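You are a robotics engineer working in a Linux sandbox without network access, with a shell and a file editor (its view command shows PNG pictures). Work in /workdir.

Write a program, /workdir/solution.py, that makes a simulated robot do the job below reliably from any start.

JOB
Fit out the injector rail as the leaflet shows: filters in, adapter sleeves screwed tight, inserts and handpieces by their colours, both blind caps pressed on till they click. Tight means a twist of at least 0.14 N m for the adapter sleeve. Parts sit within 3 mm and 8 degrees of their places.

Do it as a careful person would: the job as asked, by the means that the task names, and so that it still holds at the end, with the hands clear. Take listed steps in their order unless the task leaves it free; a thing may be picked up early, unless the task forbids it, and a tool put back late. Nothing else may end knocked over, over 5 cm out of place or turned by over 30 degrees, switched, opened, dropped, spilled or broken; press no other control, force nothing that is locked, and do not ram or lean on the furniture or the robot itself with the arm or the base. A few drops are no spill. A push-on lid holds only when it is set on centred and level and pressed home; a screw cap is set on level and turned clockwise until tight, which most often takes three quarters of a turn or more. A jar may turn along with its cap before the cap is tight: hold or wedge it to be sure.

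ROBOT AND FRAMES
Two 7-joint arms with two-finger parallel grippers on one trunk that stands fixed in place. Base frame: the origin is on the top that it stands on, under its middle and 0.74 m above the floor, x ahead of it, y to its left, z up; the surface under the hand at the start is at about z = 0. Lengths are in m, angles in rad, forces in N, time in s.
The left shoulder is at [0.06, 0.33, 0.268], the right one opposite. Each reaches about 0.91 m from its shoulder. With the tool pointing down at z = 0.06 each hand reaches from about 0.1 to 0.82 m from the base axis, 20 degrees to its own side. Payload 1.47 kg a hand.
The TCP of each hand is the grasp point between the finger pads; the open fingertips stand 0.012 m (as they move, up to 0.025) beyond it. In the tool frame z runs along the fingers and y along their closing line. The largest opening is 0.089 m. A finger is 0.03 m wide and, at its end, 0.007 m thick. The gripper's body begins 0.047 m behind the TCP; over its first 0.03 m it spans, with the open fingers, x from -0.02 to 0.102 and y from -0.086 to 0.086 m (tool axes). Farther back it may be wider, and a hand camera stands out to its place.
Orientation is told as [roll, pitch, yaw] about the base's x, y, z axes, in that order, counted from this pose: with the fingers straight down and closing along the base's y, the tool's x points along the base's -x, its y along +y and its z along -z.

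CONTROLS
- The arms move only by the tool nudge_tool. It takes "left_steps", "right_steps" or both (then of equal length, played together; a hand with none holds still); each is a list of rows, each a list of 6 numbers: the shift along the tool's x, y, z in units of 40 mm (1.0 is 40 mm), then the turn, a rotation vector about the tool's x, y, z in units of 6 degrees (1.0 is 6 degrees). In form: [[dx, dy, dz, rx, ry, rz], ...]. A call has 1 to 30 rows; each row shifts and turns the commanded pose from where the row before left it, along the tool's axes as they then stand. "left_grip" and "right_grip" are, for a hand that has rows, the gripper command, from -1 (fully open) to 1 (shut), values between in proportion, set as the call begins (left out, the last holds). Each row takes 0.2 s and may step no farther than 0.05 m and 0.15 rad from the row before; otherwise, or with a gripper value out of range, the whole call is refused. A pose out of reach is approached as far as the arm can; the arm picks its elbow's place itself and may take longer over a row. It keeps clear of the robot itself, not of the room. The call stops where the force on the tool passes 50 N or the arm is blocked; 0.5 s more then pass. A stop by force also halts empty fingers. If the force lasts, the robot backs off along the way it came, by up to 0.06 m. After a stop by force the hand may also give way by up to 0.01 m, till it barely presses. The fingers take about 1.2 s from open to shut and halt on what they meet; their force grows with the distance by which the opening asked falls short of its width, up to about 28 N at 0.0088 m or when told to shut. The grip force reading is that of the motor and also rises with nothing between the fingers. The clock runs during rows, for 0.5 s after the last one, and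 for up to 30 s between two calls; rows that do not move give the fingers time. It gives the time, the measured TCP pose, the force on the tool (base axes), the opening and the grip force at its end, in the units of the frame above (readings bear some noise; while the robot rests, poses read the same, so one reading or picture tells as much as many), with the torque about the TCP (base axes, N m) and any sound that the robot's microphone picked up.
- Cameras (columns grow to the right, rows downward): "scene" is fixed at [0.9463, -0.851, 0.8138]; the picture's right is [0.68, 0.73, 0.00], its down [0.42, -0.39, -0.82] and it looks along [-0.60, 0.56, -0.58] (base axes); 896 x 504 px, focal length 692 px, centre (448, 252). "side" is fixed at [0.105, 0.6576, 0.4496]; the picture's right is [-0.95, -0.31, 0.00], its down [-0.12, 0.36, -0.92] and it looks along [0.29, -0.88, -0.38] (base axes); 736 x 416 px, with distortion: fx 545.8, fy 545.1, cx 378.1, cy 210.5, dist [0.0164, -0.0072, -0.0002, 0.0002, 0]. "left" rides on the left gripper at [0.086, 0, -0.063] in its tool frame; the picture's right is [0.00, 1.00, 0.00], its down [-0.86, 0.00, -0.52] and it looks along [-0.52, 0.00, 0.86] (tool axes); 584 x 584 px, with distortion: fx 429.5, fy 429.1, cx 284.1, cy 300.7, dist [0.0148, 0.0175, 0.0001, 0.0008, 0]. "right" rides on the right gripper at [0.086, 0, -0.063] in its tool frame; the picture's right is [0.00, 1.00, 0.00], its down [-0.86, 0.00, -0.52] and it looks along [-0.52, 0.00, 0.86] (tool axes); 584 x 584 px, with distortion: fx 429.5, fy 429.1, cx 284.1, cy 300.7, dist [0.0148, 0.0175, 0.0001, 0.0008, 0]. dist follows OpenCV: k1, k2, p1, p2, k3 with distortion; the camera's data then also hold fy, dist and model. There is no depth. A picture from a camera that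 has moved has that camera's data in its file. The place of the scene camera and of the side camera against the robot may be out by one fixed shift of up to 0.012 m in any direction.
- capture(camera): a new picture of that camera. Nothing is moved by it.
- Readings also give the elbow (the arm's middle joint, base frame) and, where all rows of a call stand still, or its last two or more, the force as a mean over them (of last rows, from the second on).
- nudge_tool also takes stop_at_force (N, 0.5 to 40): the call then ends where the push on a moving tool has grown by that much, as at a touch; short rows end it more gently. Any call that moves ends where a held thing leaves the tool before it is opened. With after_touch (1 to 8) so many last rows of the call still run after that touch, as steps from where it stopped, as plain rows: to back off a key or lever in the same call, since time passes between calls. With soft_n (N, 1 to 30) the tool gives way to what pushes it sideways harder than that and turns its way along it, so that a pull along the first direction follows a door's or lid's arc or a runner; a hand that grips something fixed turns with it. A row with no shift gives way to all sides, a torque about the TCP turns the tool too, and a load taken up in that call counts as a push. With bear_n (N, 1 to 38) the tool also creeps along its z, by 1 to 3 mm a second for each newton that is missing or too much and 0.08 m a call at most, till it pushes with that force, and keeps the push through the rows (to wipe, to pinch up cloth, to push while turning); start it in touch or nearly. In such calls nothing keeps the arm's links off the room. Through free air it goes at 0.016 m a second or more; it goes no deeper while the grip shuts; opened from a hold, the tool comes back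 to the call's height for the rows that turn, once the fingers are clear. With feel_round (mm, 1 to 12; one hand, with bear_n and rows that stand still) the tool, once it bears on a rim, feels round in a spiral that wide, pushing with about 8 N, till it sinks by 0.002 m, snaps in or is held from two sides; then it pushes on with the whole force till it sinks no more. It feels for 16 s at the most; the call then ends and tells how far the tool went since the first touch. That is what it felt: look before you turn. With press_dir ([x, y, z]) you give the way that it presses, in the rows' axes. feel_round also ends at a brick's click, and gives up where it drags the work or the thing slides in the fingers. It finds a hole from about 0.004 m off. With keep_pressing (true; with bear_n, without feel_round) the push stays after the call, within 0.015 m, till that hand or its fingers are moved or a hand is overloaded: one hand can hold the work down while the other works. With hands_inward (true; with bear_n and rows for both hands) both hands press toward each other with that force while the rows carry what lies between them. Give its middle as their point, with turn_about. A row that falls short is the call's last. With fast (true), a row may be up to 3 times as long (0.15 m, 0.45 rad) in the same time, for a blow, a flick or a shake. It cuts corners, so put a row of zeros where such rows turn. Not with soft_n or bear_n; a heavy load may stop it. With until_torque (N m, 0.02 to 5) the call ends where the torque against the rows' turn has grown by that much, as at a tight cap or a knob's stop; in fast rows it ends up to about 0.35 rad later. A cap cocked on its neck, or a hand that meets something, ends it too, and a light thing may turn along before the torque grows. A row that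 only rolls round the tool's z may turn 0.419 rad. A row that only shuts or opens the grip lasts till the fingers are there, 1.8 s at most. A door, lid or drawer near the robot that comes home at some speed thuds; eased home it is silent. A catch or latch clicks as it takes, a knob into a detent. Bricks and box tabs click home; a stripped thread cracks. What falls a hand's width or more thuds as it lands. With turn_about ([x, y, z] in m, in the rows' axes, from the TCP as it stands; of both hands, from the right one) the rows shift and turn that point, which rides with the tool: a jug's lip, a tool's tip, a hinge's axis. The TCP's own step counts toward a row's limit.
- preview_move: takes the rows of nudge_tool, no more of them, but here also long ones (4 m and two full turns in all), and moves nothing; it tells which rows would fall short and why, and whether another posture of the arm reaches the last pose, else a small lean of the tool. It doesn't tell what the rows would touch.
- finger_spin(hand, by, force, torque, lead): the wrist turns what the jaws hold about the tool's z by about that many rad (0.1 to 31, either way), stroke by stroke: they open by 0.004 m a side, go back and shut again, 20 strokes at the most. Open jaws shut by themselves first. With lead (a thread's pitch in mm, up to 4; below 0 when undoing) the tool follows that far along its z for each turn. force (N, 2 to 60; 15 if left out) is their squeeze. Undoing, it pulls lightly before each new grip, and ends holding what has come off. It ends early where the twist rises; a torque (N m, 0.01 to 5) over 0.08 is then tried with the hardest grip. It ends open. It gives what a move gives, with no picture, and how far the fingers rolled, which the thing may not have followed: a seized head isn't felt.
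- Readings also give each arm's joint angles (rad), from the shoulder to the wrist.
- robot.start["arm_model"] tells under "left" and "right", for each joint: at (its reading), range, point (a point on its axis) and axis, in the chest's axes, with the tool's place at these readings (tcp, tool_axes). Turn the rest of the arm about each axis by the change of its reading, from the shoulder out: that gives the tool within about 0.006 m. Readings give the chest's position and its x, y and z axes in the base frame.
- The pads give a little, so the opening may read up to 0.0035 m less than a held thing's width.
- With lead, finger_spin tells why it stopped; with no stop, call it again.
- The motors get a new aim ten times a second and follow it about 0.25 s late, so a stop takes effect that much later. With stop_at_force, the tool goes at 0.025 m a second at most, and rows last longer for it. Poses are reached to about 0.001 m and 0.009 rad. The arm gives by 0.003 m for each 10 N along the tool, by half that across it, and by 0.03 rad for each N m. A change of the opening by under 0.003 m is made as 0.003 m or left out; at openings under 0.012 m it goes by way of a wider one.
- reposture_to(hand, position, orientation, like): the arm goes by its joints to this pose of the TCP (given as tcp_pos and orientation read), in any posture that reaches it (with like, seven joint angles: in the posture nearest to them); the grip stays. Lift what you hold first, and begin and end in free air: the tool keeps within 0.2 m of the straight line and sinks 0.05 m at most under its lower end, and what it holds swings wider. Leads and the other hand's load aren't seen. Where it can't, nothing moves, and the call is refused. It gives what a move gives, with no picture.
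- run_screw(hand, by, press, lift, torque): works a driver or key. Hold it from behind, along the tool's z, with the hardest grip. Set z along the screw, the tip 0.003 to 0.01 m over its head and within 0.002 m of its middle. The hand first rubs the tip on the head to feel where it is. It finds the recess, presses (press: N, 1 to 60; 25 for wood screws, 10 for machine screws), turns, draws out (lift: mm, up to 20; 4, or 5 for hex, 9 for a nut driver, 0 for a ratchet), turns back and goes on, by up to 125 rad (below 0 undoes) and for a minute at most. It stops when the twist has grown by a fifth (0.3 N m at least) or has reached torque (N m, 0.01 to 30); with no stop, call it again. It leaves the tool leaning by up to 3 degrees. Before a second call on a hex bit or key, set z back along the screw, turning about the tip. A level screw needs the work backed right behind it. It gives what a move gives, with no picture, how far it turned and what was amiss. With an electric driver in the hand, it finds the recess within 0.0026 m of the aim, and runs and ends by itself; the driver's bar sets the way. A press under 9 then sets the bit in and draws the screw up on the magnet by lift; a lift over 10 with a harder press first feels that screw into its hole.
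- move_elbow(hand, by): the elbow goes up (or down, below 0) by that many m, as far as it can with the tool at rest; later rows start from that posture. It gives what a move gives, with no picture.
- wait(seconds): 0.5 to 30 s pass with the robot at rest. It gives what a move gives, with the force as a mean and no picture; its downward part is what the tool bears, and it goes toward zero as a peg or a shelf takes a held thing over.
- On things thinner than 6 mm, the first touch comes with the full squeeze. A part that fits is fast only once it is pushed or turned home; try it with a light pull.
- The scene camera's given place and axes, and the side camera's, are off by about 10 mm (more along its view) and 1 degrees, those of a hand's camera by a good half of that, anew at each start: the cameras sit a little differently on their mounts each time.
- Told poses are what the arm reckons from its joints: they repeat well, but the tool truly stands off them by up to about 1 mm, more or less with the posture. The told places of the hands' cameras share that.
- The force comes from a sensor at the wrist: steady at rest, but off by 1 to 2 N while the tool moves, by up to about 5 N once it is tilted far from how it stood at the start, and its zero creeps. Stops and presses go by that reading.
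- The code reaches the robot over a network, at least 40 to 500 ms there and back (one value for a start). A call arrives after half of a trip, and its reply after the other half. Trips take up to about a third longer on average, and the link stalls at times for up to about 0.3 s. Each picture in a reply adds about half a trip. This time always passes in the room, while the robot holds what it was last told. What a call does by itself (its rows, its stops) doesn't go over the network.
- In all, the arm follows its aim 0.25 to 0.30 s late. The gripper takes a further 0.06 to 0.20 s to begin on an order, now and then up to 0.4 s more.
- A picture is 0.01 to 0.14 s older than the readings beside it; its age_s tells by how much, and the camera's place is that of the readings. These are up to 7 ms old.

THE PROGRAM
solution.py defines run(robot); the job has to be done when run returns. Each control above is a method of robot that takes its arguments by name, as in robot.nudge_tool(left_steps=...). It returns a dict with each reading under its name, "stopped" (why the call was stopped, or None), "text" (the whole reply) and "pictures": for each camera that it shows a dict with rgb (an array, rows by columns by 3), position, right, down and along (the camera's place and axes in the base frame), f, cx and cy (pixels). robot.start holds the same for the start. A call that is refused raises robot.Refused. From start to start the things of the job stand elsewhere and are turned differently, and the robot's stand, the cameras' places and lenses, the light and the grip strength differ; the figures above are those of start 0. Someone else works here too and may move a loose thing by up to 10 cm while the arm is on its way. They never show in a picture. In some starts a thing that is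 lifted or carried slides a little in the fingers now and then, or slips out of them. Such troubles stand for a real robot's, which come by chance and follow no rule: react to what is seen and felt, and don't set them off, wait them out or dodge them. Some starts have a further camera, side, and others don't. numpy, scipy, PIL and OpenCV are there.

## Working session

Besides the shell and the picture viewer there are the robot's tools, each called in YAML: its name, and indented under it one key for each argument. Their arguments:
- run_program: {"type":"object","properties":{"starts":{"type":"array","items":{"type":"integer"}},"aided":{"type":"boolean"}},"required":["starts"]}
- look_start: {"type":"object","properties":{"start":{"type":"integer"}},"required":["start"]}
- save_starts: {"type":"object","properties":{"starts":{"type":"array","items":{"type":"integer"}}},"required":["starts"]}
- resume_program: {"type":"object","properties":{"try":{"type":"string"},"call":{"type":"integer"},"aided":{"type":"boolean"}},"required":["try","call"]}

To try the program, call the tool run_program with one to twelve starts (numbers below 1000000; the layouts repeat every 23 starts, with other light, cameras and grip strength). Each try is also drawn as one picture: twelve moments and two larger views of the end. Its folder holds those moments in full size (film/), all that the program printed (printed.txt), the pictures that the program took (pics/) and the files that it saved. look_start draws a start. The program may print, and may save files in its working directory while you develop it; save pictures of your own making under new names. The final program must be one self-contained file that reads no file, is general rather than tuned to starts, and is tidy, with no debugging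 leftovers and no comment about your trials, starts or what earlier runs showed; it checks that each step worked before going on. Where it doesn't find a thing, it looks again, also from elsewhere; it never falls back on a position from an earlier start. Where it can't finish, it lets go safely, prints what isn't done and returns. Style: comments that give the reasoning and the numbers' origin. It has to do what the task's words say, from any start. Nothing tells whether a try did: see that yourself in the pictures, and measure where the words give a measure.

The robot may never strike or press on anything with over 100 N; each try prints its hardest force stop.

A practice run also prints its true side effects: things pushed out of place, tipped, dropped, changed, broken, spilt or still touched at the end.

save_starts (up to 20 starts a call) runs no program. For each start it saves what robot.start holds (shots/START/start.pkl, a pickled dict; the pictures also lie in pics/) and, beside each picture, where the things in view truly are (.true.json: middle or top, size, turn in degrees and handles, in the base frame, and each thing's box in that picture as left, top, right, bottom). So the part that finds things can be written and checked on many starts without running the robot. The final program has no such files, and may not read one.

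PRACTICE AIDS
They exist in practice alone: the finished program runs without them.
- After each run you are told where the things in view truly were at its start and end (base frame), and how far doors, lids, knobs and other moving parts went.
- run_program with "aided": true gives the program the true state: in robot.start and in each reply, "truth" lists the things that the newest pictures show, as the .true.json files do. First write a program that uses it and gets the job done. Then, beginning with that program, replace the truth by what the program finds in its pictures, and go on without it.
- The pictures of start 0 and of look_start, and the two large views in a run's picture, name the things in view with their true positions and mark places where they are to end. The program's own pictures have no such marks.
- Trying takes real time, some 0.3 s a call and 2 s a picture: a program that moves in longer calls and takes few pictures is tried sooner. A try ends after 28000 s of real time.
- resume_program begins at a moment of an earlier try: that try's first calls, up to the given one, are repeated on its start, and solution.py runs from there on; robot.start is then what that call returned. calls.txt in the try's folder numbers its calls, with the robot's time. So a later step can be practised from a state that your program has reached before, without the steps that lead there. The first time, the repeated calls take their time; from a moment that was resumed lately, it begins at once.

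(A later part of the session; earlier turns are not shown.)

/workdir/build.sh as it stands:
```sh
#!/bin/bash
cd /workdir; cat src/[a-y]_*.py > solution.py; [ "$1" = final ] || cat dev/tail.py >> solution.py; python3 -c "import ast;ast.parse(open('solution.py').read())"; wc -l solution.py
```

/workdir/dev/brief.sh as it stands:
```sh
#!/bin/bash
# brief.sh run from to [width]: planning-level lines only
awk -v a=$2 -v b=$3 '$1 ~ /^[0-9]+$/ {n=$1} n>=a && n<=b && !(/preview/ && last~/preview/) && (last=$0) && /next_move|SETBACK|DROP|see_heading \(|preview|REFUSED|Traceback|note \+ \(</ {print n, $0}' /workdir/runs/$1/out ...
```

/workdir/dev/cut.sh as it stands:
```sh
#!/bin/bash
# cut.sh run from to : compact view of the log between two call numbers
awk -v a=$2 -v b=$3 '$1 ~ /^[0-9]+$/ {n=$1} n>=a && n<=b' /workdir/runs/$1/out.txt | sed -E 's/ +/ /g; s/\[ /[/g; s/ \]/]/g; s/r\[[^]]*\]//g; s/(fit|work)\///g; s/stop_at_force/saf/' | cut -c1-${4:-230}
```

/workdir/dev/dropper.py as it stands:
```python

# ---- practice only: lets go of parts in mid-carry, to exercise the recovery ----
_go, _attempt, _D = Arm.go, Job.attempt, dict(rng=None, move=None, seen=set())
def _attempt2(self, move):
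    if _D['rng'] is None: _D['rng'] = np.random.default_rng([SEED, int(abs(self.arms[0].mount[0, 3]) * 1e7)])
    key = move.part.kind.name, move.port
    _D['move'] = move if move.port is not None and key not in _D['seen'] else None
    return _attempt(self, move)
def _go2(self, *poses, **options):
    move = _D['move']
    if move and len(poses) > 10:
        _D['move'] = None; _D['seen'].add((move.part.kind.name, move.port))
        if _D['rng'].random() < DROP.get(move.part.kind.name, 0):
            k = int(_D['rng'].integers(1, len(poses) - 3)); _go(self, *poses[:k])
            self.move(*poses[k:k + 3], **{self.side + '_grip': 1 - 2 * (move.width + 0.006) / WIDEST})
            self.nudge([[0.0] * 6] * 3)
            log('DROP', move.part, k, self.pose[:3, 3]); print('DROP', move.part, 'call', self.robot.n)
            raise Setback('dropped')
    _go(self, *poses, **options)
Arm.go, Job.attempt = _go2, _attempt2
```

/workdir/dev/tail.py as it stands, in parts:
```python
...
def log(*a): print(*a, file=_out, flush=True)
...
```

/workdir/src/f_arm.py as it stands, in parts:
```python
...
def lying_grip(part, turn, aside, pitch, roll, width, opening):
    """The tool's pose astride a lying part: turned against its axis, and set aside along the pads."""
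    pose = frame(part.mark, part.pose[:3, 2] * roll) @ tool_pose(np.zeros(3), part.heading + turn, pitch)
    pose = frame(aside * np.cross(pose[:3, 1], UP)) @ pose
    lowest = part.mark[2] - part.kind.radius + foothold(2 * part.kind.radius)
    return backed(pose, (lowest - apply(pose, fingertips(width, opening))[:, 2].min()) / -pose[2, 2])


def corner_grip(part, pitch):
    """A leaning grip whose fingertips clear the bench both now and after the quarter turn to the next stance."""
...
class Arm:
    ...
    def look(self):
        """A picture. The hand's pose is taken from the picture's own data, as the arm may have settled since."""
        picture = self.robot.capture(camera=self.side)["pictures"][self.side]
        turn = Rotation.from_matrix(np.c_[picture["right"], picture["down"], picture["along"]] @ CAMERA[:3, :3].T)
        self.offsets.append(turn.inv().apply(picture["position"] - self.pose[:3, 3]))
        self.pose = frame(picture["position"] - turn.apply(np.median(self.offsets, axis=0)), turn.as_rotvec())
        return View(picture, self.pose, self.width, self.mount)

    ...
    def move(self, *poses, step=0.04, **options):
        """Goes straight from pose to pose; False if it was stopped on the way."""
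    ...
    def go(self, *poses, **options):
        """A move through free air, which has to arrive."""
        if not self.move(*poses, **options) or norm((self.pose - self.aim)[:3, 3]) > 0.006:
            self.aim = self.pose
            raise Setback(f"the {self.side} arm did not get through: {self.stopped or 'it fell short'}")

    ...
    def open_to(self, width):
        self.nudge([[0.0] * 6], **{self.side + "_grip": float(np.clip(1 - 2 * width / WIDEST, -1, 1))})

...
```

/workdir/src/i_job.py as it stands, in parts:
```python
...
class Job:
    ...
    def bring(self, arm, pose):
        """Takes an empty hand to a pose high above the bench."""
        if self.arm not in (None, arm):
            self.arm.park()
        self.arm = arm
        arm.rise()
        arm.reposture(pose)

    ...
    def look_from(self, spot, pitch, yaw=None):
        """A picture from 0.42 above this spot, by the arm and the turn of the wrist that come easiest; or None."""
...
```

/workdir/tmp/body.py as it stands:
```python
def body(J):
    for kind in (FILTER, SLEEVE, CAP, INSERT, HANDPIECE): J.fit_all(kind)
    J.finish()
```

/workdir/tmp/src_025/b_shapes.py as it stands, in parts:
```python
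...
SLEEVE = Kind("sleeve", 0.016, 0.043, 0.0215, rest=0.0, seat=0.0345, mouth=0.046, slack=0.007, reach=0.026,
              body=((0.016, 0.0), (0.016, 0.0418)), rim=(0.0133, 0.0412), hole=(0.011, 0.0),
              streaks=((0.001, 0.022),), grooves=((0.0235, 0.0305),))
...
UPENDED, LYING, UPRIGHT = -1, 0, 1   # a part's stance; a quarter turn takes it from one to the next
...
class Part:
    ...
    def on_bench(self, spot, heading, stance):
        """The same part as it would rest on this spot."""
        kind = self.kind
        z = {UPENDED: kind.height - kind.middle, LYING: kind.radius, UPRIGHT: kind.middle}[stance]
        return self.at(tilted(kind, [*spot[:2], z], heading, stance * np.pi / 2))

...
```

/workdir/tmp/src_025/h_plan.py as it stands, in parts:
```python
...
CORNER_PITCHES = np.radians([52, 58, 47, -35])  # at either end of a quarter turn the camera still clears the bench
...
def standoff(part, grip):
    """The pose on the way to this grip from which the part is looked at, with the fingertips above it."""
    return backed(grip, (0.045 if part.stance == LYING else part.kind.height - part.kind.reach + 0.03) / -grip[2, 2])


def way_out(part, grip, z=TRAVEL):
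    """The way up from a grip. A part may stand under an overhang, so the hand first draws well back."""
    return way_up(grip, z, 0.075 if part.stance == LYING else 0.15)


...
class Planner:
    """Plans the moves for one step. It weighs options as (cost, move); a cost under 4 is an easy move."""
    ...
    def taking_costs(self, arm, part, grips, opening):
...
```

run_program:
  starts: [118,119,120,121,122,123]

```text
start 118: the program ran to its end; ended at 1316 s after 513 calls; force stops 0; side effects: none; picture: runs/026_start118/film.png
truly, at the start (base frame, m): ceramic filter middle [0.395, 0.201, 0.016], turned -90.0 degrees; red insert middle [0.299, -0.383, 0.013], turned -89.0 degrees; red-banded handpiece middle [0.382, -0.389, 0.063], turned -180.0 degrees; ceramic filter middle [0.395, 0.157, 0.016], turned -90.0 degrees; blue insert middle [0.233, -0.336, 0.013], turned -114.0 degrees; blue-banded handpiece middle [0.382, -0.493, 0.066], turned -180.0 degrees; ceramic filter middle [0.395, 0.113, 0.016], turned -90.0 degrees; green insert middle [0.2, -0.396, 0.013], turned -80.0 degrees; green-banded handpiece middle [0.385, -0.337, 0.066], turned -180.0 degrees; ceramic filter middle [0.395, 0.069, 0.016], turned -90.0 degrees; yellow insert middle [0.24, -0.485, 0.013], turned -51.0 degrees; yellow-banded handpiece middle [0.382, -0.441, 0.06], turned -180.0 degrees; adapter sleeve middle [0.185, 0.144, 0.022], turned -96.0 degrees; adapter sleeve middle [0.247, 0.107, 0.022], turned -82.0 degrees; adapter sleeve middle [0.355, -0.011, 0.022], turned -78.0 degrees; adapter sleeve middle [0.313, 0.213, 0.022], turned -73.0 degrees
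truly, at the end (base frame, m): ceramic filter middle [0.265, -0.229, 0.046], turned -90.0 degrees; red insert middle [0.265, -0.05, 0.076], turned -130.0 degrees; red-banded handpiece middle [0.262, -0.051, 0.122], turned 180.0 degrees; ceramic filter middle [0.265, -0.049, 0.046], turned -90.0 degrees; blue insert middle [0.265, -0.11, 0.076], turned -72.0 degrees; blue-banded handpiece middle [0.262, -0.109, 0.125], turned 180.0 degrees; ceramic filter middle [0.265, -0.17, 0.046], turned -90.0 degrees; green insert middle [0.266, -0.17, 0.076], turned 0.0 degrees; green-banded handpiece middle [0.266, -0.17, 0.125], turned 180.0 degrees; ceramic filter middle [0.266, -0.11, 0.046], turned -90.0 degrees; yellow insert middle [0.265, -0.23, 0.076], turned -13.0 degrees; yellow-banded handpiece middle [0.262, -0.231, 0.119], turned 180.0 degrees; adapter sleeve middle [0.265, -0.23, 0.056], turned -54.0 degrees; adapter sleeve middle [0.265, -0.11, 0.056], turned -102.0 degrees; adapter sleeve middle [0.265, -0.05, 0.056], turned -77.0 degrees; adapter sleeve middle [0.265, -0.17, 0.056], turned -69.0 degrees
sleeve: the right arm did not get through: it fell short

start 119: the program ran to its end; ended at 1367 s after 502 calls; force stops 0; side effects: none; picture: runs/026_start119/film.png
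truly, at the start (base frame, m): ceramic filter middle [0.395, 0.201, 0.016], turned -90.0 degrees; red insert middle [0.186, -0.361, 0.013], turned -86.0 degrees; red-banded handpiece middle [0.382, -0.389, 0.063], turned -180.0 degrees; ceramic filter middle [0.395, 0.157, 0.016], turned -90.0 degrees; blue insert middle [0.304, -0.317, 0.013], turned -119.0 degrees; blue-banded handpiece middle [0.382, -0.493, 0.066], turned 180.0 degrees; ceramic filter middle [0.395, 0.113, 0.016], turned -90.0 degrees; green insert middle [0.252, -0.395, 0.013], turned -116.0 degrees; green-banded handpiece middle [0.385, -0.337, 0.066], turned -180.0 degrees; ceramic filter middle [0.395, 0.069, 0.016], turned -90.0 degrees; yellow insert middle [0.286, -0.5, 0.013], turned -60.0 degrees; yellow-banded handpiece middle [0.382, -0.441, 0.06], turned -180.0 degrees; adapter sleeve middle [0.165, 0.039, 0.022], turned -81.0 degrees; adapter sleeve middle [0.223, 0.105, 0.022], turned -65.0 degrees; adapter sleeve middle [0.317, 0.115, 0.022], turned -62.0 degrees; adapter sleeve middle [0.312, 0.057, 0.022], turned -64.0 degrees
truly, at the end (base frame, m): ceramic filter middle [0.266, -0.23, 0.046], turned -90.0 degrees; red insert middle [0.265, -0.05, 0.076], turned -85.0 degrees; red-banded handpiece middle [0.262, -0.05, 0.122], turned -180.0 degrees; ceramic filter middle [0.266, -0.17, 0.046], turned -90.0 degrees; blue insert middle [0.265, -0.11, 0.076], turned -145.0 degrees; blue-banded handpiece middle [0.262, -0.111, 0.125], turned 180.0 degrees; ceramic filter middle [0.265, -0.049, 0.046], turned -90.0 degrees; green insert middle [0.265, -0.17, 0.076], turned -115.0 degrees; green-banded handpiece middle [0.265, -0.171, 0.125], turned -180.0 degrees; ceramic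 filter middle [0.265, -0.11, 0.046], turned -90.0 degrees; yellow insert middle [0.265, -0.231, 0.076], turned -18.0 degrees; yellow-banded handpiece middle [0.262, -0.231, 0.119], turned 179.0 degrees; adapter sleeve middle [0.265, -0.17, 0.056], turned -81.0 degrees; adapter sleeve middle [0.265, -0.23, 0.056], turned -78.0 degrees; adapter sleeve middle [0.265, -0.11, 0.056], turned -62.0 degrees; adapter sleeve middle [0.265, -0.05, 0.056], turned -57.0 degrees

start 120: the program ran to its end; ended at 1467 s after 574 calls; force stops 0; side effects: none; picture: runs/026_start120/film.png
truly, at the start (base frame, m): ceramic filter middle [0.395, 0.201, 0.016], turned -90.0 degrees; red insert middle [0.195, -0.329, 0.013], turned -99.0 degrees; red-banded handpiece middle [0.382, -0.389, 0.063], turned -180.0 degrees; ceramic filter middle [0.395, 0.157, 0.016], turned -90.0 degrees; blue insert middle [0.258, -0.364, 0.013], turned -99.0 degrees; blue-banded handpiece middle [0.382, -0.493, 0.066], turned 180.0 degrees; ceramic filter middle [0.395, 0.113, 0.016], turned -90.0 degrees; green insert middle [0.302, -0.465, 0.013], turned -121.0 degrees; green-banded handpiece middle [0.385, -0.337, 0.066], turned -180.0 degrees; ceramic filter middle [0.395, 0.069, 0.016], turned -90.0 degrees; yellow insert middle [0.135, -0.402, 0.013], turned -129.0 degrees; yellow-banded handpiece middle [0.382, -0.441, 0.06], turned -180.0 degrees; adapter sleeve middle [0.239, 0.078, 0.022], turned -80.0 degrees; adapter sleeve middle [0.145, 0.05, 0.022], turned -106.0 degrees; adapter sleeve middle [0.324, 0.07, 0.022], turned -102.0 degrees; adapter sleeve middle [0.325, 0.141, 0.022], turned -102.0 degrees
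truly, at the end (base frame, m): ceramic filter middle [0.265, -0.23, 0.046], turned -90.0 degrees; red insert middle [0.265, -0.05, 0.076], turned -100.0 degrees; red-banded handpiece middle [0.261, -0.049, 0.122], turned 170.0 degrees; ceramic filter middle [0.265, -0.169, 0.046], turned -90.0 degrees; blue insert middle [0.265, -0.11, 0.076], turned -55.0 degrees; blue-banded handpiece middle [0.262, -0.11, 0.125], turned 180.0 degrees; ceramic filter middle [0.265, -0.049, 0.046], turned -90.0 degrees; green insert middle [0.265, -0.169, 0.076], turned -124.0 degrees; green-banded handpiece middle [0.265, -0.169, 0.125], turned 179.0 degrees; ceramic filter middle [0.265, -0.111, 0.046], turned -90.0 degrees; yellow insert middle [0.265, -0.23, 0.076], turned -133.0 degrees; yellow-banded handpiece middle [0.262, -0.23, 0.119], turned 180.0 degrees; adapter sleeve middle [0.265, -0.05, 0.056], turned -77.0 degrees; adapter sleeve middle [0.265, -0.23, 0.056], turned -92.0 degrees; adapter sleeve middle [0.265, -0.11, 0.056], turned -99.0 degrees; adapter sleeve middle [0.265, -0.17, 0.056], turned -100.0 degrees
sleeve: it slipped out of the fingers
red handpiece: it slipped out of the fingers

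start 121: the program ran to its end; ended at 2367 s after 873 calls; force stops 0; side effects: none; picture: runs/026_start121/film.png
truly, at the start (base frame, m): ceramic filter middle [0.395, 0.201, 0.016], turned -90.0 degrees; red insert middle [0.22, -0.338, 0.013], turned -82.0 degrees; red-banded handpiece middle [0.382, -0.389, 0.063], turned -180.0 degrees; ceramic filter middle [0.395, 0.157, 0.016], turned -90.0 degrees; blue insert middle [0.221, -0.398, 0.013], turned -95.0 degrees; blue-banded handpiece middle [0.382, -0.493, 0.066], turned 180.0 degrees; ceramic filter middle [0.395, 0.113, 0.016], turned -90.0 degrees; green insert middle [0.309, -0.359, 0.013], turned -96.0 degrees; green-banded handpiece middle [0.385, -0.337, 0.066], turned -180.0 degrees; ceramic filter middle [0.395, 0.069, 0.016], turned -90.0 degrees; yellow insert middle [0.312, -0.491, 0.013], turned -93.0 degrees; yellow-banded handpiece middle [0.382, -0.441, 0.06], turned -180.0 degrees; adapter sleeve middle [0.142, 0.062, 0.022], turned -98.0 degrees; adapter sleeve middle [0.209, 0.057, 0.022], turned -105.0 degrees; adapter sleeve middle [0.379, -0.002, 0.022], turned -89.0 degrees; adapter sleeve middle [0.296, 0.131, 0.022], turned -111.0 degrees
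truly, at the end (base frame, m): ceramic filter middle [0.266, -0.23, 0.046], turned -90.0 degrees; red insert middle [0.265, -0.05, 0.076], turned -87.0 degrees; red-banded handpiece middle [0.262, -0.05, 0.122], turned -180.0 degrees; ceramic filter middle [0.265, -0.051, 0.046], turned -86.0 degrees; blue insert middle [0.266, -0.11, 0.076], turned -117.0 degrees; blue-banded handpiece middle [0.263, -0.11, 0.125], turned 180.0 degrees; ceramic filter middle [0.265, -0.17, 0.046], turned -91.0 degrees; green insert middle [0.265, -0.17, 0.076], turned -97.0 degrees; green-banded handpiece middle [0.265, -0.169, 0.125], turned -172.0 degrees; ceramic filter middle [0.265, -0.11, 0.046], turned -90.0 degrees; yellow insert middle [0.265, -0.229, 0.076], turned -110.0 degrees; yellow-banded handpiece middle [0.262, -0.231, 0.119], turned -166.0 degrees; adapter sleeve middle [0.265, -0.17, 0.056], turned -97.0 degrees; adapter sleeve middle [0.265, -0.11, 0.056], turned -124.0 degrees; adapter sleeve middle [0.265, -0.05, 0.056], turned -89.0 degrees; adapter sleeve middle [0.265, -0.23, 0.056], turned 91.0 degrees
sleeve: it slipped out of the fingers
sleeve: it does not lie as it seemed to from afar
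sleeve: it is not where it was
sleeve: it is not where it was
sleeve: it is not where it was
sleeve: it is not where it was
sleeve: it is not where it was
sleeve: it is not where it was
sleeve: it is not where it was
red insert: it slipped out of the fingers

start 122: the program ran to its end; ended at 1209 s after 498 calls; force stops 0; side effects: none; picture: runs/026_start122/film.png
truly, at the start (base frame, m): ceramic filter middle [0.395, 0.201, 0.016], turned -90.0 degrees; red insert middle [0.307, -0.4, 0.013], turned -111.0 degrees; red-banded handpiece middle [0.382, -0.389, 0.063], turned -180.0 degrees; ceramic filter middle [0.395, 0.156, 0.016], turned -79.0 degrees; blue insert middle [0.183, -0.381, 0.013], turned -99.0 degrees; blue-banded handpiece middle [0.382, -0.493, 0.066], turned 180.0 degrees; ceramic filter middle [0.395, 0.113, 0.016], turned -90.0 degrees; green insert middle [0.317, -0.46, 0.013], turned -111.0 degrees; green-banded handpiece middle [0.385, -0.337, 0.066], turned -180.0 degrees; ceramic filter middle [0.395, 0.069, 0.016], turned -90.0 degrees; yellow insert middle [0.16, -0.466, 0.013], turned -109.0 degrees; yellow-banded handpiece middle [0.382, -0.441, 0.06], turned -180.0 degrees; adapter sleeve middle [0.153, 0.021, 0.022], turned -85.0 degrees; adapter sleeve middle [0.207, 0.143, 0.022], turned -116.0 degrees; adapter sleeve middle [0.251, 0.058, 0.022], turned -71.0 degrees; adapter sleeve middle [0.326, 0.075, 0.022], turned -82.0 degrees
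truly, at the end (base frame, m): ceramic filter middle [0.265, -0.23, 0.046], turned -90.0 degrees; red insert middle [0.265, -0.051, 0.076], turned -153.0 degrees; red-banded handpiece middle [0.261, -0.051, 0.122], turned -180.0 degrees; ceramic filter middle [0.265, -0.11, 0.046], turned -79.0 degrees; blue insert middle [0.265, -0.11, 0.076], turned -122.0 degrees; blue-banded handpiece middle [0.262, -0.11, 0.125], turned 180.0 degrees; ceramic filter middle [0.265, -0.05, 0.046], turned -90.0 degrees; green insert middle [0.265, -0.171, 0.076], turned -166.0 degrees; green-banded handpiece middle [0.265, -0.171, 0.125], turned 179.0 degrees; ceramic filter middle [0.265, -0.17, 0.046], turned -89.0 degrees; yellow insert middle [0.264, -0.23, 0.076], turned -111.0 degrees; yellow-banded handpiece middle [0.261, -0.23, 0.119], turned 180.0 degrees; adapter sleeve middle [0.265, -0.11, 0.056], turned -79.0 degrees; adapter sleeve middle [0.265, -0.17, 0.056], turned -56.0 degrees; adapter sleeve middle [0.265, -0.23, 0.056], turned -71.0 degrees; adapter sleeve middle [0.265, -0.05, 0.056], turned -80.0 degrees

start 123: the program ran to its end; ended at 1303 s after 527 calls; force stops 0; side effects: none; picture: runs/026_start123/film.png
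truly, at the start (base frame, m): ceramic filter middle [0.395, 0.201, 0.016], turned -90.0 degrees; red insert middle [0.187, -0.379, 0.013], turned -59.0 degrees; red-banded handpiece middle [0.382, -0.389, 0.063], turned -180.0 degrees; ceramic filter middle [0.395, 0.157, 0.016], turned -90.0 degrees; blue insert middle [0.26, -0.395, 0.013], turned -71.0 degrees; blue-banded handpiece middle [0.382, -0.493, 0.066], turned -180.0 degrees; ceramic filter middle [0.395, 0.113, 0.016], turned -90.0 degrees; green insert middle [0.312, -0.473, 0.013], turned -75.0 degrees; green-banded handpiece middle [0.385, -0.337, 0.066], turned -180.0 degrees; ceramic filter middle [0.395, 0.069, 0.016], turned -90.0 degrees; yellow insert middle [0.146, -0.484, 0.013], turned -128.0 degrees; yellow-banded handpiece middle [0.382, -0.441, 0.06], turned -180.0 degrees; adapter sleeve middle [0.353, -0.019, 0.022], turned -58.0 degrees; adapter sleeve middle [0.142, 0.114, 0.022], turned -67.0 degrees; adapter sleeve middle [0.236, 0.159, 0.022], turned -92.0 degrees; adapter sleeve middle [0.3, 0.209, 0.022], turned -60.0 degrees
truly, at the end (base frame, m): ceramic filter middle [0.266, -0.229, 0.046], turned -90.0 degrees; red insert middle [0.264, -0.05, 0.076], turned -57.0 degrees; red-banded handpiece middle [0.261, -0.05, 0.122], turned -180.0 degrees; ceramic filter middle [0.266, -0.169, 0.046], turned -90.0 degrees; blue insert middle [0.264, -0.11, 0.076], turned -55.0 degrees; blue-banded handpiece middle [0.261, -0.11, 0.125], turned 180.0 degrees; ceramic filter middle [0.265, -0.11, 0.046], turned -90.0 degrees; green insert middle [0.265, -0.169, 0.076], turned -18.0 degrees; green-banded handpiece middle [0.265, -0.169, 0.125], turned 180.0 degrees; ceramic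 filter middle [0.265, -0.05, 0.046], turned -90.0 degrees; yellow insert middle [0.265, -0.23, 0.076], turned -125.0 degrees; yellow-banded handpiece middle [0.262, -0.23, 0.119], turned 180.0 degrees; adapter sleeve middle [0.265, -0.05, 0.056], turned -57.0 degrees; adapter sleeve middle [0.265, -0.17, 0.056], turned -48.0 degrees; adapter sleeve middle [0.265, -0.23, 0.056], turned 12.0 degrees; adapter sleeve middle [0.265, -0.11, 0.056], turned -60.0 degrees
sleeve: the fingers did not close on it
sleeve: things have been moved
sleeve: the right arm can't reach all of the way
sleeve: the right arm can't get there: it found no way there; nothing moved
```

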